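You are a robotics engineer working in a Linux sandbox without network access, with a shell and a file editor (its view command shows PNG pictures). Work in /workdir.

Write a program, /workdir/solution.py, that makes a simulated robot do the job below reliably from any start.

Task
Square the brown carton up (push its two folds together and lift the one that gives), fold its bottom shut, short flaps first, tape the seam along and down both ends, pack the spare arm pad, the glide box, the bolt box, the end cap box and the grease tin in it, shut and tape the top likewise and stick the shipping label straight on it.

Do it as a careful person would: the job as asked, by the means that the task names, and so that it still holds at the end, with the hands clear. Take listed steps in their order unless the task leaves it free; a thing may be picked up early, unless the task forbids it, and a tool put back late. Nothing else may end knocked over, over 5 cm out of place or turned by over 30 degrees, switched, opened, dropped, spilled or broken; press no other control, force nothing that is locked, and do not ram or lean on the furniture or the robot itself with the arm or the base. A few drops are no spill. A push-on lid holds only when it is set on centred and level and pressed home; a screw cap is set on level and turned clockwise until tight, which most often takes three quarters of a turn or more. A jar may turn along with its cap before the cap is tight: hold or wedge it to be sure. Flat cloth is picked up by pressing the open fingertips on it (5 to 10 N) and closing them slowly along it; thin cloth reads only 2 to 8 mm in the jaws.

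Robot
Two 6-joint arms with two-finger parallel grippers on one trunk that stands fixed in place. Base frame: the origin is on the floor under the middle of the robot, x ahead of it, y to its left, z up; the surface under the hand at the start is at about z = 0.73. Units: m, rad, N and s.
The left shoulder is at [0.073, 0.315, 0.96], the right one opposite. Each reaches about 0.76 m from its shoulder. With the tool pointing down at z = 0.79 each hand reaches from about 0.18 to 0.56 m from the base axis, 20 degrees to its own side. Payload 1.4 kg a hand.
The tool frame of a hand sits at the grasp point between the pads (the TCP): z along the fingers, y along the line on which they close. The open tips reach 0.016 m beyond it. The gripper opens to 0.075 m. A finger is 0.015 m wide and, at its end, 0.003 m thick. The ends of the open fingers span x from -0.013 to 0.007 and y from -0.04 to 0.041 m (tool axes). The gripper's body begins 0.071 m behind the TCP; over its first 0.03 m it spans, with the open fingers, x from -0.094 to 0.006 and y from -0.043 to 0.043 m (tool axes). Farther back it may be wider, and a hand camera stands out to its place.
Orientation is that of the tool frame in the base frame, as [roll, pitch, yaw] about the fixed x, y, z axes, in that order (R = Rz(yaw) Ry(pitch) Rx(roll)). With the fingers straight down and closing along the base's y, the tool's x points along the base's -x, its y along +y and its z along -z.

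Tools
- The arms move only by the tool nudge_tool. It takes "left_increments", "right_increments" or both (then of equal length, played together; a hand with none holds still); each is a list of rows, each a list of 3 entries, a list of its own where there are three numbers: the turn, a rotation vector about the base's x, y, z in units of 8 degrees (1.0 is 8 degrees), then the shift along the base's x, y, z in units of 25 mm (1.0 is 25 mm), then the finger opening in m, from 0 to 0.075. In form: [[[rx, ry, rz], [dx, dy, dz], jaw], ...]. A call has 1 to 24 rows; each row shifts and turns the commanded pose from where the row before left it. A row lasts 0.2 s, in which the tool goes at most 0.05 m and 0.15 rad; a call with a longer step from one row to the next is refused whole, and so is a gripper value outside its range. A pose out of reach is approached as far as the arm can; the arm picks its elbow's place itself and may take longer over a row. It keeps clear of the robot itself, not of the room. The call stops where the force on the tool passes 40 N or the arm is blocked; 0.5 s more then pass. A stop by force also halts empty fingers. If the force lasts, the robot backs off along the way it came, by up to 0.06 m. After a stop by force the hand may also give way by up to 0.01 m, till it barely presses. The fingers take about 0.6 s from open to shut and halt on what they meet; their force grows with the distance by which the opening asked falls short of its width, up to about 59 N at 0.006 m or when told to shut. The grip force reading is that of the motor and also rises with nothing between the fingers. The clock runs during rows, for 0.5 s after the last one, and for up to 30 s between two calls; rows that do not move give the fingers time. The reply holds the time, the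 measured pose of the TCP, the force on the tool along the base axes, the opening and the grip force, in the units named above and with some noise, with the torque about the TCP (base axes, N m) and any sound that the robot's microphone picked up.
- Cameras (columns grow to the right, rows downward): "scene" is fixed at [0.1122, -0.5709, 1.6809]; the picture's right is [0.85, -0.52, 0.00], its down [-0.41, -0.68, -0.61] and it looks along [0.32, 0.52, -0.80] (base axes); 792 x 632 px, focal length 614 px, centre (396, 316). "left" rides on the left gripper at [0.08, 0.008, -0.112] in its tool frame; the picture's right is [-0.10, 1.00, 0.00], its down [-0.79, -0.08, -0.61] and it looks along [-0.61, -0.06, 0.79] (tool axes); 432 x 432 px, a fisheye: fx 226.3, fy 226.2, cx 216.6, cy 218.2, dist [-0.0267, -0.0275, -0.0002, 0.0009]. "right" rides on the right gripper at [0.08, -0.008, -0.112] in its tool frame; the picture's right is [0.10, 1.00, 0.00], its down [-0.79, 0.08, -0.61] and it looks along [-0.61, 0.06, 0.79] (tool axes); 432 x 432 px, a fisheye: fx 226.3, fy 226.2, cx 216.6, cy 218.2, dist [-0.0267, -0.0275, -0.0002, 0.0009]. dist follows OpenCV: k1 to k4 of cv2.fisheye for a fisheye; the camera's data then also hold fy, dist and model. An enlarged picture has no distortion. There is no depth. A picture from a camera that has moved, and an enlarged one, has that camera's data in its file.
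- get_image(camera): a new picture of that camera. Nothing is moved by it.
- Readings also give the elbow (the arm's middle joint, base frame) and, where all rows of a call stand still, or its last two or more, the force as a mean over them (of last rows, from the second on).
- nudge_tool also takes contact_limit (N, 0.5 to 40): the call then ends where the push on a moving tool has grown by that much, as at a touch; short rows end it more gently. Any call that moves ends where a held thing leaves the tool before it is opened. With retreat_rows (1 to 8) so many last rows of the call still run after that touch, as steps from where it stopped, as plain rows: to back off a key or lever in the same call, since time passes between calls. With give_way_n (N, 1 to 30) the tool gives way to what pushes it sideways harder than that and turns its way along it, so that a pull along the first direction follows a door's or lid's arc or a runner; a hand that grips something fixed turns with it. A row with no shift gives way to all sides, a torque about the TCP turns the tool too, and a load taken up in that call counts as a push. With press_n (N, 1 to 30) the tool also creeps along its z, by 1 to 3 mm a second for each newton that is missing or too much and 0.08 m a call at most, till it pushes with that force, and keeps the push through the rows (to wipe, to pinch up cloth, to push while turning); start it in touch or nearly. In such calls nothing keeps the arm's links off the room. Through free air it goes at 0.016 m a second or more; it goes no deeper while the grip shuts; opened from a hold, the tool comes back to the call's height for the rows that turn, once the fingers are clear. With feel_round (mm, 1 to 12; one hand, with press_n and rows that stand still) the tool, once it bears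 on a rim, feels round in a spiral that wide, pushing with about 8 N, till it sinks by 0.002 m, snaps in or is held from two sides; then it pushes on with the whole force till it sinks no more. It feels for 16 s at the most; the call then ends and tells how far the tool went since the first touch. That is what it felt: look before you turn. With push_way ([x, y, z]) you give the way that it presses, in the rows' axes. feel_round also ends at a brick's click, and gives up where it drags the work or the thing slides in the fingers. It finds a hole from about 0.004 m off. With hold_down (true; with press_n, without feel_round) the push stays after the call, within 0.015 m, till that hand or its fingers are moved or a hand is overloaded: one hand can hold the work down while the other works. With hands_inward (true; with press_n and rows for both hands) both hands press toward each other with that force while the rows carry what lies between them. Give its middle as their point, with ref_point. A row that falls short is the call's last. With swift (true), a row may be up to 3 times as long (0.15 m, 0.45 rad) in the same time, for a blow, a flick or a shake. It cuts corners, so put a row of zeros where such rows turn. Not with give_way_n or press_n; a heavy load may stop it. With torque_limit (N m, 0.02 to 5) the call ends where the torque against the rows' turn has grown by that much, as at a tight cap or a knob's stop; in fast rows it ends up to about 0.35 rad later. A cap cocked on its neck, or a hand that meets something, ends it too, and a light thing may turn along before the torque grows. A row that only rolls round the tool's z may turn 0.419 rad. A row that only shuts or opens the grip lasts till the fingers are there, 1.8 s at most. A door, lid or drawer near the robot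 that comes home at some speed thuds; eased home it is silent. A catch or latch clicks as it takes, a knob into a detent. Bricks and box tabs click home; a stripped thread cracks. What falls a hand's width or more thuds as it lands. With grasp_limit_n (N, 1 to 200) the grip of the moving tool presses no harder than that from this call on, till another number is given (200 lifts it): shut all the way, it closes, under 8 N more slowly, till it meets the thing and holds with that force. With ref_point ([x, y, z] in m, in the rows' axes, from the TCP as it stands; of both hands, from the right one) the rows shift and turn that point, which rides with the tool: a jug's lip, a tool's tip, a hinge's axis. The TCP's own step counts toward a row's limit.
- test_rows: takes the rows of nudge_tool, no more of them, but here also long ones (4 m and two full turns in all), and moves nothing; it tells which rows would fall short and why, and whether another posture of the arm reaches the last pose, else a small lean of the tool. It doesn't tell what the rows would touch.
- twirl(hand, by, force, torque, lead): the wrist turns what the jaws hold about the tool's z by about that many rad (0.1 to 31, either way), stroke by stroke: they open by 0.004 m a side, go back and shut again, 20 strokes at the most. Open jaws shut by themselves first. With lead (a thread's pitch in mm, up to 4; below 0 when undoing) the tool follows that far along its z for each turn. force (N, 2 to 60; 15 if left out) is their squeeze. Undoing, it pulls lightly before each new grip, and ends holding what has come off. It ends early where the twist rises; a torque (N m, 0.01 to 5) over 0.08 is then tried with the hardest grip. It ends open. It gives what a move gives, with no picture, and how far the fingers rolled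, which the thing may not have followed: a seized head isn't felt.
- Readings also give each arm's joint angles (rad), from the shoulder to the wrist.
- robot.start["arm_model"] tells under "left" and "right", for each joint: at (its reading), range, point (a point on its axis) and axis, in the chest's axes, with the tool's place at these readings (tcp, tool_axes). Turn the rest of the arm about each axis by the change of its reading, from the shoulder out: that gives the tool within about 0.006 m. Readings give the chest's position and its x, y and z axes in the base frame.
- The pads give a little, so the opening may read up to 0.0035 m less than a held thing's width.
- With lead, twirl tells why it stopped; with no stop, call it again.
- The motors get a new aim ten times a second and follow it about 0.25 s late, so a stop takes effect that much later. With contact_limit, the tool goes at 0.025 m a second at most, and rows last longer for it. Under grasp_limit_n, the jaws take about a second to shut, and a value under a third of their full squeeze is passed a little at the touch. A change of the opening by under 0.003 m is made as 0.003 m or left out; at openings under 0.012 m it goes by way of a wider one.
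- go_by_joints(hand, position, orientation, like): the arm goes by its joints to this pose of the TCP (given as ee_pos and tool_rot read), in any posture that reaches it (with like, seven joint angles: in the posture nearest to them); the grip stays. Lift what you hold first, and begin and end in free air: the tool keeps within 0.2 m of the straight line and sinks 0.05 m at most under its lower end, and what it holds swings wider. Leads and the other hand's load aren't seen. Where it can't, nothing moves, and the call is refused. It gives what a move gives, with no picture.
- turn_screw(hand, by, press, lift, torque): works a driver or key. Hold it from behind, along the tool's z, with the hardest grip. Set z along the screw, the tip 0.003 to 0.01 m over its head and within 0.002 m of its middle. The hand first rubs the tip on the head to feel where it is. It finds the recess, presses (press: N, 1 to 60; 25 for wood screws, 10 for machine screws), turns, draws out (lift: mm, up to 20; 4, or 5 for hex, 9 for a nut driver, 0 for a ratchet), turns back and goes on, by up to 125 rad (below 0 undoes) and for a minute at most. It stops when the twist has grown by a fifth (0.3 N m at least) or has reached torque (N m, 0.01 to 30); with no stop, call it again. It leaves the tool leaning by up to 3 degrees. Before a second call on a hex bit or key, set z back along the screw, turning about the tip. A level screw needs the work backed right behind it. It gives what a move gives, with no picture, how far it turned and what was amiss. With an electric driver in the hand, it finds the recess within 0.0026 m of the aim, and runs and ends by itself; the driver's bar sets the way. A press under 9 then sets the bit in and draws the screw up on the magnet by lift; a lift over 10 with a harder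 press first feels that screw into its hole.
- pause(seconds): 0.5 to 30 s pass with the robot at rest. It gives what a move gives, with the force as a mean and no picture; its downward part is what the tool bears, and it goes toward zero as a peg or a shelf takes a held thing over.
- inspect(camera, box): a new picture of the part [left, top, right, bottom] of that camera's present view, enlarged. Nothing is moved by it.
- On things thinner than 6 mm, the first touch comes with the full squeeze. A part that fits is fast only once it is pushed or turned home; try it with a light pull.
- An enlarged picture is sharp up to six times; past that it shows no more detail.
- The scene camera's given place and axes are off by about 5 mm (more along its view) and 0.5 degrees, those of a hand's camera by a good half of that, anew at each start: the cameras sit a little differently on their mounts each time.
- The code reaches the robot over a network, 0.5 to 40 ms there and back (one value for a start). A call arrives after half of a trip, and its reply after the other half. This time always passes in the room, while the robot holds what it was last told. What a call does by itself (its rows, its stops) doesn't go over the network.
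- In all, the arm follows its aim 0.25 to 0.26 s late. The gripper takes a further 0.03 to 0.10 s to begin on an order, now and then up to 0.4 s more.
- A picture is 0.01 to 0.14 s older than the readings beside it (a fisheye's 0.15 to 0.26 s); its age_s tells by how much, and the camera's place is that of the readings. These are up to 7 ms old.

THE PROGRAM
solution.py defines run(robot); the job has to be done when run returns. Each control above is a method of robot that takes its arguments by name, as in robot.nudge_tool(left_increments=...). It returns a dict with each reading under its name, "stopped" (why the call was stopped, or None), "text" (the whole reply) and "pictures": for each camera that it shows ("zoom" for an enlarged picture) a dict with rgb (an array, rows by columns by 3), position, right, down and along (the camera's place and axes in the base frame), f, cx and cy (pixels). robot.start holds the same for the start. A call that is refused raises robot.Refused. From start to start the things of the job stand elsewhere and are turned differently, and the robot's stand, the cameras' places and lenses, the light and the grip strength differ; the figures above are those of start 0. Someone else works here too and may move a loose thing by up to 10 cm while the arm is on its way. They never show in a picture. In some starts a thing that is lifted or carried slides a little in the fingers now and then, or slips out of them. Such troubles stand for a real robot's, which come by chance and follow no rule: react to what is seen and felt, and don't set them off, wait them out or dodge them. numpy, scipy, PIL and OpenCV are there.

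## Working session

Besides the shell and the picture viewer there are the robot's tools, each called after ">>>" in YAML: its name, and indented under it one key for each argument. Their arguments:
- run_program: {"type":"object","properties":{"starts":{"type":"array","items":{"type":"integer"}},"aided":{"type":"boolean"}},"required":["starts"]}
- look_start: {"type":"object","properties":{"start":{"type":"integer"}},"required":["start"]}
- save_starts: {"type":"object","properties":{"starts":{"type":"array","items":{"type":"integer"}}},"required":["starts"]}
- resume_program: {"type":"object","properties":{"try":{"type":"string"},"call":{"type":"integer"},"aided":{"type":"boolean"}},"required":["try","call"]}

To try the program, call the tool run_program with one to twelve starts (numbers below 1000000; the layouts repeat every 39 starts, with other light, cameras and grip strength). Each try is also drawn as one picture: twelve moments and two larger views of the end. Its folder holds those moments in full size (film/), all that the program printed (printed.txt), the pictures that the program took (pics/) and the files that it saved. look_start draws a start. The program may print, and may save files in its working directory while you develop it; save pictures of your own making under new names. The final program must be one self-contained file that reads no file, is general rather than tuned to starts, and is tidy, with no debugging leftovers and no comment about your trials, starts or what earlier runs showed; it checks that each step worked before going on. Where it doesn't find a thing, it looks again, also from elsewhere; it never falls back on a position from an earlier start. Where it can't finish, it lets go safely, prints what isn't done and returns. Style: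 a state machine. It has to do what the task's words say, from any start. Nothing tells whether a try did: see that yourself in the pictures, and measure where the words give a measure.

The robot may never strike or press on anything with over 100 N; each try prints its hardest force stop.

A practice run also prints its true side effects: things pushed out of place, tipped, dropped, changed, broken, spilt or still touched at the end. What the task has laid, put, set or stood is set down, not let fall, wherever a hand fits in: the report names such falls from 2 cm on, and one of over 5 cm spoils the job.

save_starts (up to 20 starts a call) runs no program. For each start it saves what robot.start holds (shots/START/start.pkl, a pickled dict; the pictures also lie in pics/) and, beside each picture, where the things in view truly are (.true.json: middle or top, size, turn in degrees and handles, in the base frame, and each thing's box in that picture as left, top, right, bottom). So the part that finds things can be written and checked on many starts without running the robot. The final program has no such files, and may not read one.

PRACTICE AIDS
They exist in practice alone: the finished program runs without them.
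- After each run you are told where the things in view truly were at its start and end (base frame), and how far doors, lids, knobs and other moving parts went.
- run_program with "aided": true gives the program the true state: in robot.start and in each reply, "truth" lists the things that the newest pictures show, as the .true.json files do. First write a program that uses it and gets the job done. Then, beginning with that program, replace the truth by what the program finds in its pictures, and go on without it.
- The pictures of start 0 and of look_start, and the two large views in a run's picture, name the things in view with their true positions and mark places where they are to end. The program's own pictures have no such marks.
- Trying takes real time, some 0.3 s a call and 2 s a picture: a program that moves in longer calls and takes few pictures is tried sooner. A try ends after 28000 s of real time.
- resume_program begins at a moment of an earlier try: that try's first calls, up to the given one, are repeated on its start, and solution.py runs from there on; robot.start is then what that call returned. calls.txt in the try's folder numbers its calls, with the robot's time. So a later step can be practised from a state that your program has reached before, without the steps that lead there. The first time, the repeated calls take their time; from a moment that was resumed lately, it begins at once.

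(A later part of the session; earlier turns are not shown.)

```bash
cd /workdir/dev; cat kin.py carton.py rig0.py
```

```text
import numpy as np
import cv2
from scipy.spatial.transform import Rotation

HANDS = ('left', 'right')
X, Y, Z = np.eye(3)
DEG = np.pi / 180
SHOULDER = {'left': np.array([0.06, 0.3, 0.96]), 'right': np.array([0.06, -0.3, 0.96])}
SHOULDER_OUT, UPPER_ARM, FOREARM, FOREARM_BEND = 0.02, 0.264, 0.2522, 0.2402
WRIST_LINK, HAND_LENGTH, FINGER_OFFSET = 0.074, 0.1662, 0.044
JOINT_LOW = np.array([-2.5, -1.536, 0.035, -1.536, -1.536, -2.059])
JOINT_HIGH = np.array([2.5, 2.059, 3.054, 1.536, 1.536, 2.059])


def vec(*a):
    return np.array(a, float)


def unit(v):
    return np.asarray(v, float) / np.linalg.norm(v)


def rot(v):
    return cv2.Rodrigues(np.asarray(v, float))[0]


def rotvec(R):
    return Rotation.from_matrix(R).as_rotvec()


def frame(R, p):
    T = np.eye(4)
    T[:3, :3], T[:3, 3] = R, p
    return T


def shift(*v):
    return frame(np.eye(3), vec(*v).ravel())


def turn(v, about=(0, 0, 0)):
    R = rot(v)
    return frame(R, np.asarray(about) - R @ about)


def inv(T):
    return frame(T[:3, :3].T, -T[:3, :3].T @ T[:3, 3])


def apply(T, P):
    return np.asarray(P, float) @ T[:3, :3].T + T[:3, 3]


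def tool(p, z, x):
    """Tool frame at p with the fingers along z and the camera side toward x."""
    z = unit(z)
    x = unit(x - np.dot(x, z) * z)
    return frame(np.column_stack([x, np.cross(z, x), z]), p)


def blend(A, B, s):
    return frame(rot(s * rotvec(B[:3, :3] @ A[:3, :3].T)) @ A[:3, :3], A[:3, 3] + s * (B[:3, 3] - A[:3, 3]))


def forward(hand, q):
    """Tool frame, and a point and an axis for each joint."""
    e, n = vec(np.cos(q[0]), np.sin(q[0]), 0), vec(-np.sin(q[0]), np.cos(q[0]), 0)
    way = lambda a: np.sin(a) * e + np.cos(a) * Z
    shoulder = SHOULDER[hand] + SHOULDER_OUT * e
    elbow = shoulder + UPPER_ARM * way(q[1])
    wrist = elbow + FOREARM * way(q[1] + q[2] - FOREARM_BEND)
    d, m = way(q[1] + q[2] + q[3]), way(q[1] + q[2] + q[3] + np.pi / 2)
    knuckle = wrist + WRIST_LINK * d
    z = np.cos(q[4]) * d + np.sin(q[4]) * n
    y = np.cos(q[4]) * n - np.sin(q[4]) * d
    x, y = np.cos(q[5]) * m + np.sin(q[5]) * y, np.cos(q[5]) * y - np.sin(q[5]) * m
    T = frame(np.column_stack([x, y, z]), knuckle + HAND_LENGTH * z + FINGER_OFFSET * x)
    return T, np.array([SHOULDER[hand], shoulder, elbow, wrist, knuckle, knuckle]), np.array([Z, n, n, n, -m, z])


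def inverse(hand, T):
    """Joint angles for a tool frame, and their margin to the nearest limit (below 0: out of reach)."""
    x, z = T[:3, 0], T[:3, 2]
    k = T[:3, 3] - HAND_LENGTH * z - FINGER_OFFSET * x - SHOULDER[hand]
    pan = np.arctan2(k[1], k[0])
    e, n = vec(np.cos(pan), np.sin(pan), 0), vec(-np.sin(pan), np.cos(pan), 0)
    side = np.arcsin(np.clip(z @ n, -1, 1))
    pitch = (np.arctan2(z @ e, z[2]) + 1.0) % (2 * np.pi) - 1.0
    d, m = np.sin(pitch) * e + np.cos(pitch) * Z, np.cos(pitch) * e - np.sin(pitch) * Z
    roll = np.arctan2(x @ (np.cos(side) * n - np.sin(side) * d), x @ m)
    r, h = k @ e - SHOULDER_OUT - WRIST_LINK * np.sin(pitch), k[2] - WRIST_LINK * np.cos(pitch)
    c = (r * r + h * h - UPPER_ARM ** 2 - FOREARM ** 2) / (2 * UPPER_ARM * FOREARM)
    bend = np.arccos(np.clip(c, -1, 1))
    lift = np.arctan2(r, h) - np.arctan2(FOREARM * np.sin(bend), UPPER_ARM + FOREARM * np.cos(bend))
    q = vec(pan, lift, bend + FOREARM_BEND, pitch - lift - bend - FOREARM_BEND, side, roll)
    return q, min((q - JOINT_LOW).min(), (JOINT_HIGH - q).min(), 2.5 * (0.985 - c))


def jacobian(hand, q):
    T, points, axes = forward(hand, q)
    return np.vstack([np.cross(axes, T[:3, 3] - points).T, axes.T])


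def read_pose(reply, hand):
    return frame(Rotation.from_euler('xyz', reply[hand + '_tool_rot']).as_matrix(), reply[hand + '_ee_pos'])


TABLE = 0.73
LENGTH, WIDTH, CARD, FLAP = 0.24, 0.17, 0.004, 0.086
CREASE = {'front': 0.051, 'back': 0.051, 'left': 0.047, 'right': 0.047}
WALLS = ('front', 'left', 'back', 'right')
SIDE = {'left': 1, 'right': -1}


def wall_frames(opening):
    """Each wall's frame in the carton's: x along the tube, y along the wall, z inward, at its middle.

    The carton's frame sits mid-tube, x toward the top, y toward the left wall, z toward the back wall."""
    rise = WIDTH * vec(0, -np.cos(opening), np.sin(opening))
    corners = np.array([-LENGTH * Y - rise, LENGTH * Y - rise, LENGTH * Y + rise, -LENGTH * Y + rise]) / 2
    frames = {}
    for name, a, b in zip(WALLS, corners, np.roll(corners, -1, 0)):
        along = unit(b - a)
        inward = np.cross(X, along)
        frames[name] = frame(np.column_stack([X, along, inward]), (a + b) / 2 - inward * CARD / 2)
    return frames


def flap_frame(wall, name, end, angle):
    """Frame on a flap's crease (end: -1 bottom, 1 top): x toward its free edge, z toward its inner face."""
    out = end * np.cos(angle) * X + np.sin(angle) * Z
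    inward = np.cos(angle) * Z - end * np.sin(angle) * X
    return wall @ frame(np.column_stack([out, np.cross(inward, out), inward]), end * CREASE[name] * X)
import pickle, time
np.set_printoptions(precision=3,suppress=True,linewidth=170)
LOG=open('log.txt','w')
def log(*a):
    print(*a,file=LOG); LOG.flush()

def project(cam,P):
    P=np.atleast_2d(P)-cam['position']
    x,y,z=P@cam['right'],P@cam['down'],P@cam['along']
    if cam.get('model')=='fisheye':
        r=np.hypot(x,y)+1e-12; t=np.arctan2(r,z); k=cam['dist']
        d=t*(1+k[0]*t**2+k[1]*t**4+k[2]*t**6+k[3]*t**8)
        return np.column_stack([cam['cx']+cam['f']*d*x/r,cam['cy']+cam['fy']*d*y/r])
    return np.column_stack([cam['cx']+cam['f']*x/z,cam['cy']+cam['f']*y/z])

def tip(p,z,x): return tool(vec(*p)-0.016*unit(z),z,vec(*x))
WATCH=['brown carton','brown carton inside']
STIFF=vec(80,80,80,10,10,10)
FRICTION=vec(0.006,0.021,0.0165,0.017,0.02,0.014)
STRICT=True
class Abort(Exception): pass
class Rig:
    def __init__(s,robot,state=None):
        s.robot=robot; s.last=robot.start; s.n=0; s.T={}; s.hist=[]; s.k=0; s.marks={}; s.mount={}
        if state: s.__dict__.update(state)
        else:
            s.cmd={h:read_pose(s.last,h) for h in HANDS}
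            s.jaw={h:0.075 for h in HANDS}; s.goal=dict(s.cmd); s.push={h:np.zeros(3) for h in HANDS}; s.pushed=dict(s.push); s.weight={}; s.point={h:vec(0,0,0.014) for h in HANDS}; s.lead={h:np.zeros(6) for h in HANDS}; s.bias={h:np.zeros(6) for h in HANDS}
            pic=(robot.start.get('pictures') or {}).get('scene') or s.call('get_image',camera='scene')['pictures']['scene']
            s.scene={k:v for k,v in pic.items() if k!='rgb'}; s.size=pic['rgb'].shape[:2]
            s.take(robot.start)
    def mark(s,name,**kw):
        s.call('pause',seconds=0.5)
        st=dict(cmd={h:s.cmd[h].copy() for h in HANDS},jaw=dict(s.jaw),goal=s.goal,push=s.push,pushed=s.pushed,weight=s.weight,point=s.point,lead=s.lead,bias=s.bias,scene=s.scene,size=s.size,T=dict(s.T),n=s.n,box=getattr(s,'box',None),stage=name,mount=s.mount,H=getattr(s,'H',None),**kw)
        s.marks[name]=pickle.loads(pickle.dumps(st)); pickle.dump(s.marks,open('marks.pkl','wb')); log('MARK',name,'call',s.n)
    def take(s,r):
        for t in r.get('truth') or []: s.T[t['name']]=dict(t,at=s.n)
    def call(s,name,**kw):
        s.n+=1
        r=getattr(s.robot,name)(**kw)
        if 'left_ee_pos' in r: s.last=r
        if name in('get_image','inspect'): s.take(r)
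        odd={k:v for k,v in r.items() if not(k.startswith('left_') or k.startswith('right_') or k.startswith('chest') or 'stops so far' in k or 'joints allow' in k or 'times; it' in k or k in('text','clock','pictures','truth','taken')) and v is not None}
        if odd: log('   !',s.n,name,str(odd)[:200])
        return r
    def pose(s,h): return read_pose(s.last,h)
    def force(s,h): return np.array(s.last.get(h+'_mean force',s.last[h+'_contact_force']))
    def say(s,tag,hands=HANDS):
        for h in hands:
            T=s.pose(h); C=s.goal[h]
            log(f'{s.n:3d} {tag:8s}{h[0]} p',T[:3,3],'dp',((T-C)[:3,3]*1000).round(0).astype(int),'dr',(rotvec(T[:3,:3]@C[:3,:3].T)/DEG).round(1),'F',s.force(h).round(0).astype(int),'L',s.load(h).round(1),'j %.4f %.0f'%(s.last[h+'_opening'],s.last[h+'_finger_force']))
    def rows(s,paths,jaws=None,rest=2,forces={},**kw):
        paths={h:list(p)+[p[-1]]*rest for h,p in paths.items()}
        n=max(len(p) for p in paths.values()); plan={h:[] for h in paths}; warned=0
        q={h:inverse(h,s.goal[h])[0] for h in paths}; prev={h:s.cmd[h] for h in paths}; lead={h:s.lead[h].copy() for h in paths}
        for k in range(n):
            nxt={}
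            for h,p in paths.items():
                T=p[min(k,len(p)-1)]; qn,m=inverse(h,T)
                if m<0 and not warned: warned=1; log('   unreachable',h,k,qn)
                lead[h]=np.clip(lead[h]+(qn-q[h])/0.004,-1,1); q[h]=qn
                if h in forces: s.push[h]=s.pushed[h]=np.array(forces[h][min(k,len(forces[h])-1)],float)
                j=(jaws or {}).get(h,s.jaw[h]); j=j[min(k,len(j)-1)] if np.ndim(j) else j
                nxt[h]=forward(h,np.clip(qn+lead[h]*FRICTION+s.bias[h]+s.offset(h,qn,(k+1)/max(1,min(n-rest,4))),JOINT_LOW+0.004,JOINT_HIGH-0.004))[0],j,T,lead[h].copy()
            m=max(1,*[int(np.ceil(max(np.linalg.norm((nxt[h][0]-prev[h])[:3,3])/0.049,np.linalg.norm(rotvec(nxt[h][0][:3,:3]@prev[h][:3,:3].T))/0.148))) for h in paths])
            for h in paths:
                plan[h]+=[(blend(prev[h],nxt[h][0],(i+1)/m),)+nxt[h][1:] for i in range(m)]; prev[h]=nxt[h][0]
        for h in paths: s.pushed[h]=s.push[h].copy()
        n=len(plan[h]); size=int(np.ceil(n/np.ceil(n/24)))
        for i in range(0,n,size):
            args={}
            for h,p in plan.items():
                rows=[]
                for T,j,goal,ld in p[i:i+size]:
                    rows.append([(rotvec(T[:3,:3]@s.cmd[h][:3,:3].T)/(8*DEG)).tolist(),((T-s.cmd[h])[:3,3]/0.025).tolist(),float(j)])
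                    s.cmd[h],s.jaw[h],s.goal[h],s.lead[h]=T,j,goal,ld
                args[h+'_increments']=rows
            r=s.call('nudge_tool',**args,**kw)
            s.hist.append((dict(s.cmd),{k:v for k,v in r.items() if k not in('text','truth')})); pickle.dump(s.hist,open('hist.pkl','wb'))
            if any('out of reach' in k and 'short by 0.00' not in str(v) for k,v in r.items()) and STRICT: log(r['text'][:600]); raise Abort()
            if r['stopped']:
                for h in paths: s.cmd[h]=s.goal[h]=s.pose(h); s.lead[h]=np.zeros(6); s.bias[h]=np.zeros(6)
                break
        return r
    def offset(s,h,q,u=1):
        T,P,A=forward(h,q); F=s.pushed[h]+min(u,1)*(s.push[h]-s.pushed[h])
        tau=np.cross(A,apply(T,s.point[h])-P)@F
        if s.weight.get(h): tau=tau+np.cross(A,apply(T,s.weight[h][1])-P)@Z*s.weight[h][0]
        return tau/STIFF
    def load(s,h):
        q=inverse(h,s.pose(h))[0]; T,P,A=forward(h,q)
        d=inverse(h,s.cmd[h])[0]-q-s.lead[h]*FRICTION
        if s.weight.get(h): d=d-np.cross(A,apply(T,s.weight[h][1])-P)@Z*s.weight[h][0]/STIFF
        J=np.cross(A,apply(T,s.point[h])-P)/STIFF[:,None]
        return np.linalg.lstsq(J/FRICTION[:,None],d/FRICTION,rcond=None)[0]
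    def settle(s,*hands,tol=0.004,n=2):
        for _ in range(n):
            todo={}
            for h in hands:
                e=inverse(h,s.goal[h])[0]-inverse(h,s.pose(h))[0]; off=np.abs(e)>tol
                if off.any():
                    same=off&(np.sign(e)*s.lead[h]>0.5)
                    s.bias[h]=s.bias[h]+np.where(off,np.where(same,1,0.7)*e,0)
                    s.lead[h]=np.where(off,np.sign(e),s.lead[h]); todo[h]=[s.goal[h]]
            if not todo: return
            s.rows(todo)
    def move(s,step=0.03,ang=0.12,jaws=None,kw={},**goals):
        """goals: hand -> pose or list of way poses (same count)"""
        goals={h:(g if isinstance(g,list) else [g]) for h,g in goals.items()}
        paths={h:[] for h in goals}; prev={h:s.goal[h] for h in goals}
        for k in range(max(len(g) for g in goals.values())):
            nxt={h:g[min(k,len(g)-1)] for h,g in goals.items()}
            n=max(1,*[int(np.ceil(max(np.linalg.norm((nxt[h]-prev[h])[:3,3])/step,np.linalg.norm(rotvec(nxt[h][:3,:3]@prev[h][:3,:3].T))/ang)-1e-6)) for h in goals])
            for h in goals: paths[h]+=[blend(prev[h],nxt[h],(i+1)/n) for i in range(n)]
            prev=nxt
        return s.rows(paths,jaws,**kw)
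    def swing(s,jaws=None,**goals):
        """joint-space move"""
        qs={h:[inverse(h,s.goal[h])[0]]+[inverse(h,t)[0] for t in (g if isinstance(g,list) else [g])] for h,g in goals.items()}
        W={h:[forward(h,a+(b-a)*u)[0] for a,b in zip(q,q[1:]) for u in np.linspace(0,1,201)[1:]] for h,q in qs.items()}
        paths={}
        for h,w in W.items():
            p=[]; prev=s.goal[h]
            for a,b in zip(w,w[1:]):
                if np.linalg.norm((b-prev)[:3,3])>0.04 or np.linalg.norm(rotvec(b[:3,:3]@prev[:3,:3].T))>0.14: p.append(a); prev=a
            paths[h]=p+[w[-1]]
        return s.rows(paths,jaws)
    def grip(s,n=2,kw={},**jaws):
        return s.rows({h:[s.goal[h]]*n for h in jaws},jaws,**kw)
    def snap(s,name,at=None,r=0.25,cam='scene'):
        if cam!='scene' or at is None:
            rep=s.call('get_image',camera=cam); p=rep['pictures'][cam]
        else:
            c=project(s.scene,at)[0]; h=s.scene['f']*r/((at-s.scene['position'])@s.scene['along']); H,W=s.size
            w=min(h*W/H,W/2); h=min(h,H/2); x=np.clip(c[0],w,W-w); y=np.clip(c[1],h,H-h)
            rep=s.call('inspect',camera='scene',box=[int(x-w),int(y-h),int(x+w),int(y+h)]); p=rep['pictures']['zoom']
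        s.k+=1; f=f's{s.k:02d}_{name}'
        cv2.imwrite(f+'.png',p['rgb'][:,:,::-1])
        pickle.dump(dict(cam={k:v for k,v in p.items() if k!='rgb'},truth=rep.get('truth'),last={k:v for k,v in s.last.items() if k not in('pictures','truth')},cmd=dict(s.cmd)),open(f+'.pkl','wb'))
        if rep.get('truth'):
            s.box=truth_carton(rep['truth'],getattr(s,'box',None))
            log('    ',f,show_carton(s.box) if s.box else '')
        return p
    def carton(s,name='look',r=0.27):
        b=getattr(s,'box',None) or truth_carton(s.T.values())
        s.snap(name,b[0][:3,3],r); return s.box[:3]
```

```bash
cd /workdir/dev; cat job2.py
```

```text
STOP='pinch2'
def level(K):
    a=K[:3,0]; return frame(rot(Z*np.arctan2(a[1],a[0])),[*K[:2,3],TABLE])
def floor_frame(K,th):
    return level(K@wall_frames(th)['front'])
def poke(C,y,z,side,tilt,fw=15,x=0):
    return C@tip([x,y,z],[np.tan(fw*DEG),-side*np.tan(tilt*DEG),-1],[-1,0,0])
def least(hand,make,options,margin=0.12):
    m=[inverse(hand,make(o))[1] for o in options]
    return next((o for o,v in zip(options,m) if v>margin),options[int(np.argmax(m))])
def reach(hand,C,y,z,tilt,lo=3,x=0,after=np.eye(4)):
    "poke with the least forward lean that is in reach"
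    make=lambda f:poke(C,y,z,SIDE[hand],tilt,f,x)@after
    return make(least(hand,make,np.arange(lo,50,1.0),0.13))
def corner(a): return vec(-0.12-WIDTH*np.cos(a*DEG)-CARD*np.sin(a*DEG),0.008+WIDTH*np.sin(a*DEG))
def s_open(g):
    K,th,_=g.carton(); C=floor_frame(K,th); b=C[:3,1]; x=float(np.clip(0.5-apply(C,[0,-0.3,0])[0],-0.025,0))
    P=lambda h:apply(inv(C)@g.pose(h),0.016*Z)
    L=lambda y,z:reach('left',C,y,z,30,3,x); R=lambda y,z,t=0:reach('right',C,y,z,t,6,x)
    if not g.mount:
        g.swing(left=L(0.12,0.07),right=R(-0.23,0.08),jaws=dict(left=0,right=0)); calibrate(g,'left'); calibrate(g,'right')
    g.move(left=L(0.13,0.025),right=R(-0.299,0.03)); g.settle(*HANDS)
    el=fold_edge(g,'left',C@shift(x,0,0),0.12,0.002)-0.12; er=fold_edge(g,'right',C@shift(x,0,0),-0.29,0.012)+0.29; log('edges',round(el,4),round(er,4))
    g.move(left=L(0.128+el,0.02),right=R(-0.299+er,0.025)); g.settle(*HANDS)
    g.move(left=L(0.128+el,-0.005),right=R(-0.299+er,-0.005),step=0.008)
    zl,zr=P('left')[2],P('right')[2]+0.001
    g.push['left']=-3*Z
    g.move(left=g.goal['left'],right=R(-0.28+er,zr),step=0.005); yl,yr=P('left')[1],P('right')[1]; log('clamp %.4f %.4f %.4f z %.4f %.4f'%(yl-el,yr-er,yl-yr,zl,zr))
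    def press(f,a):
        g.push['left']=-3*Z-f*b; g.push['right']=f*b
        y,z=corner(a)-corner(2)+[yr+0.00033*f,zr]
        return dict(left=L(yl-0.00033*f,zl-0.003),right=R(y,z))
    gap=lambda:np.linalg.norm(P('left')-P('right'))-yl+yr
    def note(tag):
        K,t,_=g.carton(tag); log('   ',tag,g.load('left').round(1),g.load('right').round(1),'open %.1f'%(t/DEG),'gap %.1f'%(1000*gap()),'tilt %.1f'%(K[2,1]/DEG),'y %.3f'%apply(inv(C),floor_frame(K,t)[:3,3])[1]); return t/DEG
    def run_way(way,step=0.012): g.move(step=step,**{h:[w[h] for w in way] for h in HANDS})
    for f,a in ((5,2),(10,3),(10,11),(15,11),(20,11),(25,12),(30,12)):
        g.move(step=0.008,**press(f,a))
        if gap()<-0.012-0.001*f: log('slip'); return
        if f>10 and note('f%d'%f)>5: break
    for f,a in ((20,16),(12,22),(5,35)): g.move(step=0.008,**press(f,a))
    if note('gave')<10: return
    run_way([press(2,a) for a in range(40,86,5)]); note('upright')
    run_way([press(0,a) for a in range(80,20,-10)],0.025)
    C=C@shift(0,yl-el-0.126,0); Cl=C@shift(0,el,0); C=C@shift(0,er,0); down=shift(0,-0.07,0)
    def vee(a,C=C,dz=0,dy=0):
        t=np.interp(a,[40,90],[25,32]); y,z=corner(a)+[dy,dz]
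        return reach('right',C,y+0.03*np.cos(t*DEG)+0.06*np.sin(t*DEG)**2/np.cos(t*DEG)*np.interp(a,[60,90],[1,0]),z-0.03*np.sin(t*DEG),t,15,x)
    g.move(right=[R(-0.30,0.085,15),R(-0.30,0.13,25)])
    g.move(right=reach('right',C,-0.275,0.12,25,15,x),jaws=dict(right=0.06))
    g.move(right=vee(15,dy=-0.025),step=0.015)
    g.move(right=vee(15,dy=0.005),step=0.01); g.push['right']=3*b
    g.rows(dict(right=[vee(a) for a in range(18,62,4)]))
    g.push['right']=1.5*b-2*Z
    g.rows(dict(right=[vee(a) for a in range(62,91,4)])); note('90')
    g.push['left']=0*Z; g.push['right']=1.5*b-1*Z; C1=C@down
    g.move(left=reach('left',Cl,0.126,0.018,30,13,x),right=vee(90),step=0.008)
    g.move(left=reach('left',Cl@down,0.122,0.018,30,13,x),right=vee(90,C1),step=0.012)
    g.push['right']=1.5*b-3*Z; g.move(right=vee(92,C1))
    return 'crease'
def s_crease(g):
    K,th,_=g.carton(); C=floor_frame(K,th); b=C[:3,1]
    def top(a,dz=0): return reach('left',C,-0.03-WIDTH*np.cos(a*DEG),0.004+0.004*np.sin(a*DEG)+WIDTH*np.sin(a*DEG)+dz,15,10)
    g.move(left=[reach('left',C,0.16,0.05,30,15),reach('left',C,0.16,0.21,30,15),top(th/DEG,0.03)]); g.carton('leftover')
    g.move(left=top(th/DEG,-0.002),step=0.008); g.push['left']=-4*Z+1*b; g.move(left=g.goal['left']); g.say('press')
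    g.push['right']=0*Z
    g.move(right=[shift(*(-0.03*b+0.02*Z))@g.goal['right'],shift(*(-0.09*b+0.07*Z))@g.goal['right']]); g.carton('handed')
    g.rows(dict(left=[top(a) for a in range(92,113,4)])); g.push['left']=-1*Z; g.carton('112')
    g.rows(dict(left=[top(a) for a in range(116,141,4)])); g.say('over',['left']); g.carton('over')
    g.push['left']=0*Z
    g.rows(dict(left=[top(a,0.006) for a in range(136,102,-4)]+[top(100,0.03),top(100,0.07)])); g.carton('free')
    return 'stand'
def s_stand(g):
    K,th,_=g.carton(); C=level(K); y=-0.085*np.cos(th); D=frame(np.eye(3),[0.55,C[1,3],TABLE]); D[:3,:3]=rot(Z*np.arctan2(C[1,3],0.55))
    def pusher(h,C,x,z): return least_pose(h,lambda f:C@tip([x,y+SIDE[h]*0.085,z],[np.tan(f*DEG),-SIDE[h]*0.25,-1],-X),range(15,45))
    g.move(**{h:pusher(h,C,-0.17,0.22) for h in HANDS},jaws=dict(left=0,right=0)); g.move(**{h:pusher(h,C,-0.165,0.16) for h in HANDS})
    g.move(step=0.015,**{h:[pusher(h,C,-0.145,0.16),pusher(h,D,-0.145,0.16)] for h in HANDS}); g.carton('pushed')
    return 'pinch'
def least_pose(h,make,options,margin=0.1): return make(least(h,make,options,margin))
def s_pinch(g):
    K,th,_=g.carton(); C=level(K); W=wall_frames(th); s=vec(0,-np.cos(th),np.sin(th))
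    def pinch(h,phi,depth=0.022):
        z=np.cos(phi*DEG)*X-np.sin(phi*DEG)*s
        return C@tip([-0.133+depth,SIDE[h]*0.122,K[2,3]-TABLE],z,-s-0.3*X)
    phi={h:least(h,lambda p:pinch(h,p,-0.015),range(24,60,2),0.06) for h in HANDS}; log(phi)
    g.move(**{h:[shift(0,0,0.05)@pinch(h,45,-0.04),pinch(h,phi[h],-0.015)] for h in HANDS},jaws=dict(left=0.05,right=0.05)); g.settle(*HANDS); g.say('before'); g.carton('before')
    g.move(step=0.012,**{h:pinch(h,phi[h]) for h in HANDS}); g.carton('in')
    g.grip(n=5,left=0,right=0,kw=dict(grasp_limit_n=20)); g.say('pinch'); g.carton('pinch')
    P0=apply(C,[-0.111,0,K[2,3]-TABLE]); yaw0=np.arctan2(C[1,0],C[0,0]); goal=vec(0.45,-0.02); YAW=42*DEG
    def hold(rho,dz=0):
        u=rho/90; rho*=DEG; z=TABLE+0.248*np.sin(rho)+0.089*np.cos(rho)+dz; xy=P0[:2]+(goal-P0[:2])*min(1,u*1.8)
        return {h:frame(rot(Z*(yaw0+(YAW-yaw0)*u**2))@rot(Y*rho),[*xy,z])@tool([-0.007,SIDE[h]*0.122,0],[np.cos(phi[h]*DEG),0,-np.sin(phi[h]*DEG)],-Z-0.3*X)@shift(0,0,-0.008) for h in HANDS}
    def go(way): g.move(**{h:[w[h] for w in way] for h in HANDS})
    go([hold(r,0.015) for r in np.linspace(4,44,11)]+[hold(48,0.008),hold(50,0)]); g.say('up'); g.carton('up')
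    for h in HANDS:
        g.grip(n=2,**{h:0.016}); phi[h]=-24; g.move(**{h:hold(50)[h]}); g.grip(n=4,**{h:0}); g.say('regrip'); g.carton('regrip')
    go([hold(r,0.006) for r in np.linspace(54,90,10)]); g.say('erect'); g.carton('erect'); go([hold(90,-0.002)])
    g.grip(n=2,left=0.03,right=0.03); g.carton('let')
    g.move(**{h:shift(0,0,0.04)@g.goal[h] for h in HANDS}); g.carton('clear')
    return 'short'
def upright(K):
    b=K[:3,1]; return frame(rot(Z*(np.arctan2(b[1],b[0])-np.pi/2)),[*K[:2,3],K[2,3]])
def on_flap(side,a,r,half,z0,off=0.004):
    a*=DEG; return side*(half-r*np.sin(a)+off*np.cos(a)),z0+r*np.cos(a)+off*np.sin(a)
def s_short(g):
    K,th,_=g.carton(); U=upright(K)
    def at(h,a,r=None,off=0.007):
        s=SIDE[h]; y,z=on_flap(s,a,r or np.interp(a,[0,60,140],[0.068,0.062,0.054]),0.12,0.047,off); lean=np.interp(a,[0,90,140],[25,25,5])*DEG
        return least_pose(h,lambda f:U@tip([-0.015,y,z],[np.tan(f*DEG),-s*np.tan(lean),-1],-X),range(0,60,2),0.13)
    def implied(h):
        p=apply(inv(U)@g.pose(h),0.016*Z); d,z=0.12-SIDE[h]*p[1],p[2]-0.047
        return (np.arctan2(d,z)+np.arcsin(0.007/np.hypot(d,z)))/DEG
    g.move(**{h:[at(h,0,0.105,0.025),at(h,0,0.068,0.022)] for h in HANDS},jaws=dict(left=0,right=0))
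    g.rows({h:[at(h,a) for a in np.arange(0,141,5)] for h in HANDS})
    for h in HANDS: g.push[h]=2.5*unit(SIDE[h]*U[:3,1]-0.8*Z)
    aim={h:150 for h in HANDS}
    for k in range(4):
        g.rows({h:[at(h,aim[h])]*3 for h in HANDS}); log([round(implied(h)) for h in HANDS]); g.carton('bend')
        if min(map(implied,HANDS))>147: break
        for h in HANDS: aim[h]+=np.clip(151-implied(h),0,10)
    g.say('fold'); g.call('pause',seconds=30); g.carton('held')
    for h in HANDS: g.push[h]=0*Z
    g.rows({h:[at(h,a) for a in np.arange(140,69,-10)] for h in HANDS}); g.carton('rest')
    return 'long'
def s_long(g):
    K,th,_=g.carton(); U=upright(K); y=0.06
    R=lambda a:np.interp(a,[0,40,70,90],[0.074,0.068,0.066,0.066])
    def front(a,r=None,off=0.007,y=y,least=35):
        x,z=on_flap(-1,a,r or R(a),0.085,0.051,off)
        return least_pose('right',lambda f:U@tip([x,y,z],[np.tan(f*DEG),np.tan(30*DEG),-1],-X),range(least,60,2))
    def back(a,r=None,off=0.007):
        x,z=on_flap(1,a,r or R(a),0.085,0.051,off)
        return least_pose('left',lambda f:U@tip([x,y,z],[np.tan(f*DEG),-np.tan(45*DEG),-1],Y),range(0,60,2))
    g.move(left=[shift(0,0,0.07)@g.goal['left'],back(0,0.11,-0.07),back(0,0.11,0.03),back(0,0.075,0.022)],right=[shift(0,0,0.07)@g.goal['right'],front(0,0.11,-0.05,-0.07),front(0,0.11,0.03),front(0,0.052,0.022)]); g.say('before'); g.carton('before')
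    c=U[:3,0]; cs=lambda a:np.cos(a*DEG); sn=lambda a:np.sin(a*DEG)
    def stroke(tag,*keys):
        "keys: back angle, r, force, front angle, r, force"
        W=np.vstack([np.linspace(p,q,int(max(abs(p[0]-q[0]),abs(p[3]-q[3]),12)/4)+1)[1:] for p,q in zip(keys,keys[1:])])
        g.rows(dict(left=[back(w[0],w[1]) for w in W],right=[front(w[3],w[4]) for w in W]),forces=dict(left=[-w[2]*(cs(w[0])*c+sn(w[0])*Z) for w in W],right=[w[5]*(cs(w[3])*c-sn(w[3])*Z) for w in W])); g.say(tag); g.carton(tag)
    stroke('one',(0,.075,0,0,.05,0),(16,.075,5.2,10,.05,5),(34,.074,5.4,10,.05,4.5))
    stroke('two',(34,.074,5.4,10,.05,4.5),(24,.074,2,4,.05,2),(24,.05,2,4,.075,1.5),(30,.05,6,16,.075,5.2),(30,.05,5,50,.072,5.5))
    stroke('three',(30,.05,5,50,.072,5.5),(30,.072,4,48,.072,5),(50,.07,5.6,52,.07,5.6),(70,.067,5.8,70,.067,5.8))
    stroke('four',(70,.067,5.8,70,.067,5.8),(90,.066,6,90,.066,6))
    return 'shut'
def s_shut(g):
    K,th,_=g.carton(); U=upright(K); c=U[:3,0]; g.call('pause',seconds=15)
    g.push['right']=g.push['left']=0*Z
    g.move(**{h:[shift(*(SIDE[h]*0.015*c+0.04*Z))@g.goal[h],shift(*(SIDE[h]*0.03*c+0.08*Z))@g.goal[h]] for h in HANDS}); g.carton('let')
    return 'gun'
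def s_hold(g):
    K,th,_=g.carton(); U=upright(K); y=0.06
    def L(a):
        x,z=on_flap(1,a,0.064,0.085,0.051,0.007); return U@tip([0,y,z],[0,-1,-1],Y),min(0.075,2*x-0.003)
    g.move(left=shift(0,0,0.035)@L(52)[0],jaws=dict(left=0.072)); g.settle('left'); g.carton('above')
    A=range(48,93,4); g.rows(dict(left=[L(a)[0] for a in A]),jaws=dict(left=[L(a)[1] for a in A]),forces=dict(left=[-np.interp(a,[52,90],[0,13])*Z for a in A])); g.say('held',['left']); g.carton('held')
    return 'tape'
def true_gun(g):
    G=g.pose('right')@inv(g.H); g.snap('gun',G[:3,3],0.2); t=g.T['red tape gun']
    a,b=unit(G[:3,:3]@vec(-0.094,-0.015,0)),unit(vec(*t['handles'][0])-t['centre']); G=frame(rot(np.cross(a,b))@G[:3,:3],t['centre'])
    H=inv(G)@g.pose('right'); log('    gun moved',(apply(inv(H),ROLLER)-apply(inv(g.H),ROLLER))*1000); g.H=H; g.point['right']=apply(inv(H),ROLLER)
def s_tape(g):
    K,th,_=g.carton(); U=upright(K); c,b=U[:3,0],U[:3,1]; nose=np.arctan2(-b[1],-b[0]); r=0.012; top=0.055; end=0.124
    P=lambda y,z,al:gun_pose(apply(U,[0,y,z]),nose,al)@g.H
    at=lambda:apply(inv(U)@g.pose('right')@inv(g.H),ROLLER)
    def step(y,z,al,F,hold=None):
        g.push['right']=F; kw={}
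        if hold is not None: g.push['left']=hold; kw=dict(left=g.goal['left'])
        n=LOG.tell(); h=g.move(right=P(y,z,al),step=0.008,**kw).get('heard'); LOG.seek(n); LOG.truncate()
        log('  ',(at()*1000).round(0),(U[:3,:3].T@g.load('right')).round(1),h or ''); return h or ''
    g.move(right=shift(0,0,0.08)@g.goal['right']); g.swing(right=[shift(0,-0.05,0)@P(-end-0.05,0.12,60),P(-end-0.05,0.09,85)]); g.move(right=P(-end-r-0.035,0.02,88)); true_gun(g)
    g.move(right=P(-end-r-0.01,0.001,88)); g.settle('right')
    for f in (3,6): step(-end-r,0.001,88,f*b,-13*Z-0.5*f*b)
    for z in (0.023,0.045): step(-end-r,z,88,6*b+1*Z)
    step(-end-r,top+0.004,88,1*b,-13*Z); step(-end-0.006,top+r+0.002,86,0*b); step(-end+0.012,top+r+0.002,84,0*b)
    Ys=np.linspace(-0.11,0.11,12)
    for y in Ys[:6]: step(y,top+r,82,-7*Z+1*b)
    L=lambda z:U@tip([0.06,0.08,top+z],[-np.tan(35*DEG),-np.tan(55*DEG),-1],Y)
    g.push['left']=0*Z; g.move(left=shift(*(0.02*b+0.03*Z))@g.goal['left']); g.move(left=L(0.03),jaws=dict(left=0)); g.move(left=L(0.003),step=0.01); g.push['left']=-12*Z; g.move(left=L(0.003))
    for y in Ys[6:]:
        step(y,top+r,np.interp(y,[0,0.12],[78,32]),-7*Z+1*b)
        if 0.06<y<0.08: true_gun(g)
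    step(0.114,top+r,30,0*Z); step(end+0.006,top+r+0.002,28,0*Z); step(end+r+0.002,top+0.002,26,0*Z); step(end+r+0.002,top-0.016,25,0*Z)
    for f in (3,6): step(end+r,top-0.016,25,-f*b,-12*Z+0.5*f*b)
    for z in (0.017,-0.003): step(end+r,z,25,-6*b-1*Z)
    for al in range(40,71,4):
        if 'snap' in step(end+r,-0.003,al,-5*b): break
    step(end+r+0.03,-0.003,40,0*b,-12*Z)
    g.push['left']=0*Z; g.move(left=L(0.04)); g.swing(left=tool([0.38,0.36,0.98],[0.2,0,-1],-X)); g.move(right=[P(end+r+0.03,0.12,40),P(0,0.13,50),shift(0,-0.2,0)@P(-0.12,0.13,60)]); g.snap('all',K[:3,3],0.15)
    return 'park'
def s_park(g):
    G=frame(rot(Z*65*DEG),[0.44,-0.408,0.771]); up=lambda d:shift(0,0,d)@G@g.H
    g.swing(right=up(0.13)); true_gun(g); g.move(right=up(0.03)); true_gun(g); g.move(right=up(-0.002),step=0.01); g.weight['right']=None; g.point['right']=vec(0,0,0.014); g.grip(n=3,right=0.06); g.move(right=up(0.08))
    g.swing(right=tool([0.42,-0.3,0.98],[0.3,0,-1],-X),jaws=dict(right=0))
    return 'drag'
def s_drag(g):
    K,th,_=g.carton(); U=upright(K); yaw=np.arctan2(U[1,0],U[0,0]); goal=vec(0.47,0.0,U[2,3])
    def tips(u,dz=0.003):
        V=frame(rot(Z*yaw*(1-u)),U[:3,3]+u*(goal-U[:3,3]))
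        return {h:tip(apply(V,[0,SIDE[h]*0.075,0.055+dz]),[0.55,-SIDE[h]*0.55,-1],-X) for h in HANDS}
    g.move(**tips(0,0.04),jaws=dict(left=0,right=0)); g.move(step=0.012,**tips(0)); g.push['left']=g.push['right']=-5*Z; g.move(**tips(0))
    g.rows({h:[tips(u)[h] for u in np.linspace(0,1.1,14)] for h in HANDS}); g.say('dragged'); g.push['left']=g.push['right']=0*Z; g.move(**tips(1.1,0.04)); g.carton('dragged')
    return 'flip'
def s_flip(g):
    K,th,_=g.carton(); U=upright(K); yaw=np.arctan2(U[1,0],U[0,0]); lam=35*DEG; goal=vec(0.55,0,0)
    def hands(rho,out,dz=0):
        u=rho/90; a=rho*DEG; V=frame(rot(Z*yaw*(1-u))@rot(Y*a),[*(U[:2,3]+u*(goal[:2]-U[:2,3])),TABLE+0.137*np.cos(a)+0.089*np.sin(a)+dz])
        return {h:V@tip([0,SIDE[h]*(0.128+out),0],[np.sin(lam),-SIDE[h]*np.cos(lam),0],-X) for h in HANDS},{h:-SIDE[h]*6*V[:3,1] for h in HANDS}
    g.swing(**{h:[shift(0,0,0.09)@hands(0,0.05)[0][h],hands(0,0.025)[0][h]] for h in HANDS},jaws=dict(left=0.055,right=0.055)); g.settle(*HANDS); g.carton('beside')
    g.move(step=0.008,**hands(0,0)[0]); g.push.update(hands(0,0)[1]); g.move(**hands(0,0)[0]); g.say('squeeze'); g.carton('squeeze')
    for part in ([(0,0.008),(0,0.015)]+[(r,0.018) for r in range(5,46,5)],[(r,0.018) for r in range(50,91,5)],[(90,0.01),(90,0.003),(90,-0.002)]):
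        W=[hands(r,0,dz) for r,dz in part]; g.rows({h:[w[0][h] for w in W] for h in HANDS},forces={h:[w[1][h] for w in W] for h in HANDS}); g.say('turn'); g.carton('turn')
    g.push['left']=g.push['right']=0*Z; g.move(**hands(90,0.02)[0]); g.move(**hands(90,0.03,0.12)[0]); g.carton('lying')
    return 'pinch2'
def gun_frame(g):
    t=g.T['red tape gun']; return frame(rot(Z*t['yaw']*DEG),t['centre'])
def s_gun(g):
    Hn=tool([-0.075,-0.015,-0.004],[np.tan(10*DEG),0,-1],-X); up=lambda T,d=0.07:shift(0,0,d)@T
    g.swing(right=tool([0.4,-0.38,0.95],[0.2,0,-1],-X),jaws=dict(right=0.06)); g.snap('gun',cam='right'); G=gun_frame(g)
    g.move(right=up(G@Hn)); g.settle('right'); g.move(right=G@Hn,step=0.015); g.grip(n=5,right=0,kw=dict(grasp_limit_n=200)); g.say('grip',['right'])
    g.weight['right']=(4.3,apply(inv(Hn),[0.01,0,0])); G2=G@shift(-0.075,-0.05,0)@turn(Z*65*DEG)
    g.move(right=[up(G@Hn,0.04),up(G2@Hn,0.04)]); g.move(right=up(G2@Hn,-0.002),step=0.01); g.weight['right']=None; g.grip(n=3,right=0.06)
    g.move(right=up(G2@Hn)); g.snap('turned',cam='right'); G=gun_frame(g); log(G2[:3,3],g.T['red tape gun'])
    g.H=H=tool([-0.075,-0.015,-0.004],[np.tan(12*DEG),0,-1],X)
    g.swing(right=up(G@H)); g.settle('right'); g.move(right=G@H,step=0.015); g.grip(n=5,right=0); g.say('grip',['right']); g.snap('regrip',cam='right')
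    g.weight['right']=(4.3,apply(inv(H),[0.01,0,0])); g.point['right']=apply(inv(H),ROLLER)
    g.move(right=up(G@H,0.16)); 
    return 'hold'
def run(robot):
    g=Rig(robot,STATE); st=getattr(g,'stage','open')
    while st:
        try: st=globals()['s_'+st](g)
        except Abort: g.say('abort'); g.carton('abort'); return
        if st and st==STOP: g.mark(st); break
        if st: g.mark(st)
```

```bash
cd /workdir/dev; cat truth.py gun.py eye0.py body.py mk.py v l; ls ../runs | tail -5; ls ../runs/050*
```

```text
def truth_carton(things, old=None):
    """(K, opening, flaps) from a truth list"""
    T={t['name'][13:]:t for t in things if t['name'].startswith('brown carton')}
    th=[T[w+' wall']['now'] for w in('left','right') if w+' wall' in T]+[180-T[w+' wall']['now'] for w in('back',) if w+' wall' in T]
    th=np.mean(th)*DEG if th else old[1]
    W=wall_frames(th); A=[];B=[]; fl=dict(old[2]) if old else {}
    for w in WALLS:
        t=T.get(w+' wall') if w!='front' else T.get('')
        if t: A.append(W[w][:3,3]); B.append(t['centre'])
        for e,n in((-1,'bottom'),(1,'top')):
            t=T.get(f'{w} {n} flap')
            if t:
                F=flap_frame(W[w],w,e,t['now']*DEG); fl[w,e]=t['now']
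                A+=[F[:3,3],apply(F,[FLAP/2,0,0]),F[:3,3]+0.1*np.cross(F[:3,0],F[:3,2])]; B+=[t['pivot'],t['centre'],vec(*t['pivot'])+0.1*vec(*t['axis'])]
    if len(A)<3: return old
    A,B=np.array(A),np.array(B,float); a,b=A.mean(0),B.mean(0)
    R=Rotation.align_vectors(B-b,A-a)[0].as_matrix(); K=frame(R,b-R@a)
    return K,th,fl,np.abs(apply(K,A)-B).max()
def show_carton(c):
    K,th,fl=c[:3]
    return 'K %s a%s b%s open %.0f '%(K[:3,3],K[:3,0].round(2),K[:3,1].round(2),th/DEG)+' '.join(n+':'+'/'.join('%.0f'%fl[w,e] if (w,e) in fl else '?' for w in WALLS) for e,n in((-1,'bot'),(1,'top')))
ROLLER=vec(0.1415,-0.0505,0)
def gun_pose(p,nose,alpha):
    """gun frame with the roller's centre at p, nose heading `nose` (angle), pitched down by alpha"""
    R=rot(Z*nose)@rot(Y*alpha*DEG)@rot(X*np.pi/2)
    return frame(R,vec(*p)-R@ROLLER)
from scipy import ndimage
def ray(cam,u):
    x,y=(u[0]-cam['cx'])/cam['f'],(u[1]-cam['cy'])/cam.get('fy',cam['f']); z=1
    if cam.get('model')=='fisheye':
        d=np.hypot(x,y)+1e-9; t=d; k=cam['dist']
        for _ in range(8): t=d/(1+k[0]*t**2+k[1]*t**4+k[2]*t**6+k[3]*t**8)
        x,y,z=x/d*np.sin(t),y/d*np.sin(t),np.cos(t)
    return unit(x*np.array(cam['right'])+y*np.array(cam['down'])+z*np.array(cam['along']))
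def sample(img,uv):
    return np.stack([ndimage.map_coordinates(img[...,c].astype(float),[uv[:,1],uv[:,0]],order=1,mode='nearest') for c in range(3)],-1)
def hand_view(g,h):
    p=dict(g.call('get_image',camera=h)['pictures'][h]); p['position']=np.array(p['position'])+g.pose(h)[:3,:3]@g.mount.get(h,np.zeros(3)); return p
def calibrate(g,h):
    "closed jaws, bright background"
    T=g.pose(h); A=apply(T,[0.006,0,0.0155]); p=g.call('get_image',camera=h)['pictures'][h]; u=project(p,A)[0]
    z=g.call('inspect',camera=h,box=[int(u[0]-30),int(u[1]-24),int(u[0]+30),int(u[1]+36)])['pictures']['zoom']
    G=cv2.GaussianBlur(z['rgb'][...,0].astype(np.float32),(0,0),1.5); H,W=G.shape
    dark=np.median(G[-20:,W//2-30:W//2+30]); light=np.median(G[:60]); lab,_=ndimage.label(G<dark+0.4*(light-dark)); m=lab==np.bincount(lab[-10:,W//2-40:W//2+40].ravel())[1:].argmax()+1
    top=np.nonzero(m.any(1))[0][0]; x=np.nonzero(m[top+8:top+16])[1].mean()
    r=ray(z,(x,top)); d=A-z['position']; e=d-r*(d@r); g.mount[h]=T[:3,:3].T@e; log('mount',h,g.mount[h]*1000)
def fold_edge(g,h,C,y,z):
    "where the silhouette of the fold is, in C's y"
    p=hand_view(g,h); s=SIDE[h]; d=np.arange(-0.025,0.025,0.0004); xs=np.linspace(-0.04,-0.012,10)
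    P=np.array([[x,y+s*k,z] for x in xs for k in d]); c=sample(p['rgb'],project(p,apply(C,P))).reshape(len(xs),len(d),3).mean(0)
    ch=(c[:,0]-c[:,2])/c.sum(1); lo=ch[20:].min(); i=20+np.argmax(ch[20:]<(np.median(ch[:20])+lo)/2)
    return y+s*d[i]
def chain(a, b, r, n):
    return np.column_stack([np.linspace(a, b, n), np.full(n, r)])
HAND_BALLS = np.vstack([chain((-0.044, 0, -0.166), (-0.044, 0, -0.11), 0.035, 3), chain((0, 0, -0.1), (0.095, 0, -0.125), 0.016, 4)]
    + [chain((-0.078, y, -0.08), (-0.01, y, -0.08), 0.02, 4) for y in (-0.026, 0.026)]
    + [chain((-0.003, 0, 0.008), (-0.015, 0, -0.05), 0.012, 4), chain((-0.012, 0, -0.012), (-0.06, 0, -0.055), 0.014, 4)])
GUN_BALLS = np.vstack([chain((-0.14, -0.015, 0), (-0.03, -0.015, 0), 0.019, 6), chain((0.1415, -0.0505, -0.016), (0.1415, -0.0505, 0.016), 0.014, 3), chain((0.11, -0.025, -0.01), (0.11, -0.025, 0.01), 0.026, 2)]
    + [[[0.036 + 0.028 * np.cos(a), 0.009 + 0.028 * np.sin(a), 0, 0.03] for a in np.arange(8) * np.pi / 4]])
def placed(T, balls):
    return np.column_stack([apply(T, balls[:, :3]), balls[:, 3]])
def arm_balls(hand, T):
    _, p, _ = forward(hand, inverse(hand, T)[0])
    return np.vstack([chain(p[1], p[2], 0.05, 7), chain(p[2], p[3], 0.045, 7), chain(p[3], p[4], 0.04, 3), placed(T, HAND_BALLS)])
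def gap(A, B):
    return (np.linalg.norm(A[:, None, :3] - B[None, :, :3], axis=2) - A[:, 3:] - B[:, 3]).min()
"""mk.py exp.py [run mark]: build solution.py for an experiment"""
import sys,pickle,base64,os
d=os.path.dirname(os.path.abspath(__file__))
src=open(d+'/kin.py').read()+'\n'+open(d+'/carton.py').read()+open(d+'/truth.py').read()+open(d+'/gun.py').read()+open(d+'/rig0.py').read()+open(d+'/eye0.py').read()+'\nSTATE=None\n'
if len(sys.argv)>2:
    import glob
    run=glob.glob(d+'/../runs/%s*'%sys.argv[2])[0]
    st=pickle.load(open(run+'/marks.pkl','rb'))[sys.argv[3]]
    src+='import base64\nSTATE=pickle.loads(base64.b64decode(%r))\n'%base64.b64encode(pickle.dumps(st))
    print('resume',os.path.basename(run),'call',st['n'])
src+=open(sys.argv[1]).read()
compile(src,'solution.py','exec')
open(d+'/../solution.py','w').write(src)
#!/bin/bash
# v cols scale [glob] : montage of last run's snaps + log
R=$(ls -d /workdir/runs/* | tail -1); [ -n "$RUN" ] && R=$(ls -d /workdir/runs/$RUN*| head -1)
cd $R; echo $R; [ -z "$Q" ] && cat log.txt | cut -c1-260
python3 /workdir/dev/montage.py /workdir/view/m.png ${1:-3} ${2:-0.5} $(eval ls ${3:-s*.png})
#!/bin/bash
# l n [width]: logs of the last n runs without snapshot lines
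for r in $(ls -dtr /workdir/runs/* | tail -${1:-1}); do echo $r; grep -v '^     s[0-9]' $r/log.txt | cut -c1-${2:-200}; done
046_start5
047_start5
048_start5
049_start5
050_start5
calls.txt
film
film.png
hist.pkl
log.txt
marks.pkl
pics
printed.txt
s01_look.pkl
s01_look.png
s02_gun.pkl
s02_gun.png
s03_gun.pkl
s03_gun.png
s04_all.pkl
s04_all.png
s05_gun.pkl
s05_gun.png
s06_gun.pkl
s06_gun.png
s07_look.pkl
s07_look.png
s08_dragged.pkl
s08_dragged.png
s09_look.pkl
s09_look.png
s10_beside.pkl
s10_beside.png
s11_squeeze.pkl
s11_squeeze.png
s12_turn.pkl
s12_turn.png
s13_turn.pkl
s13_turn.png
s14_turn.pkl
s14_turn.png
s15_lying.pkl
s15_lying.png
solution.py
```

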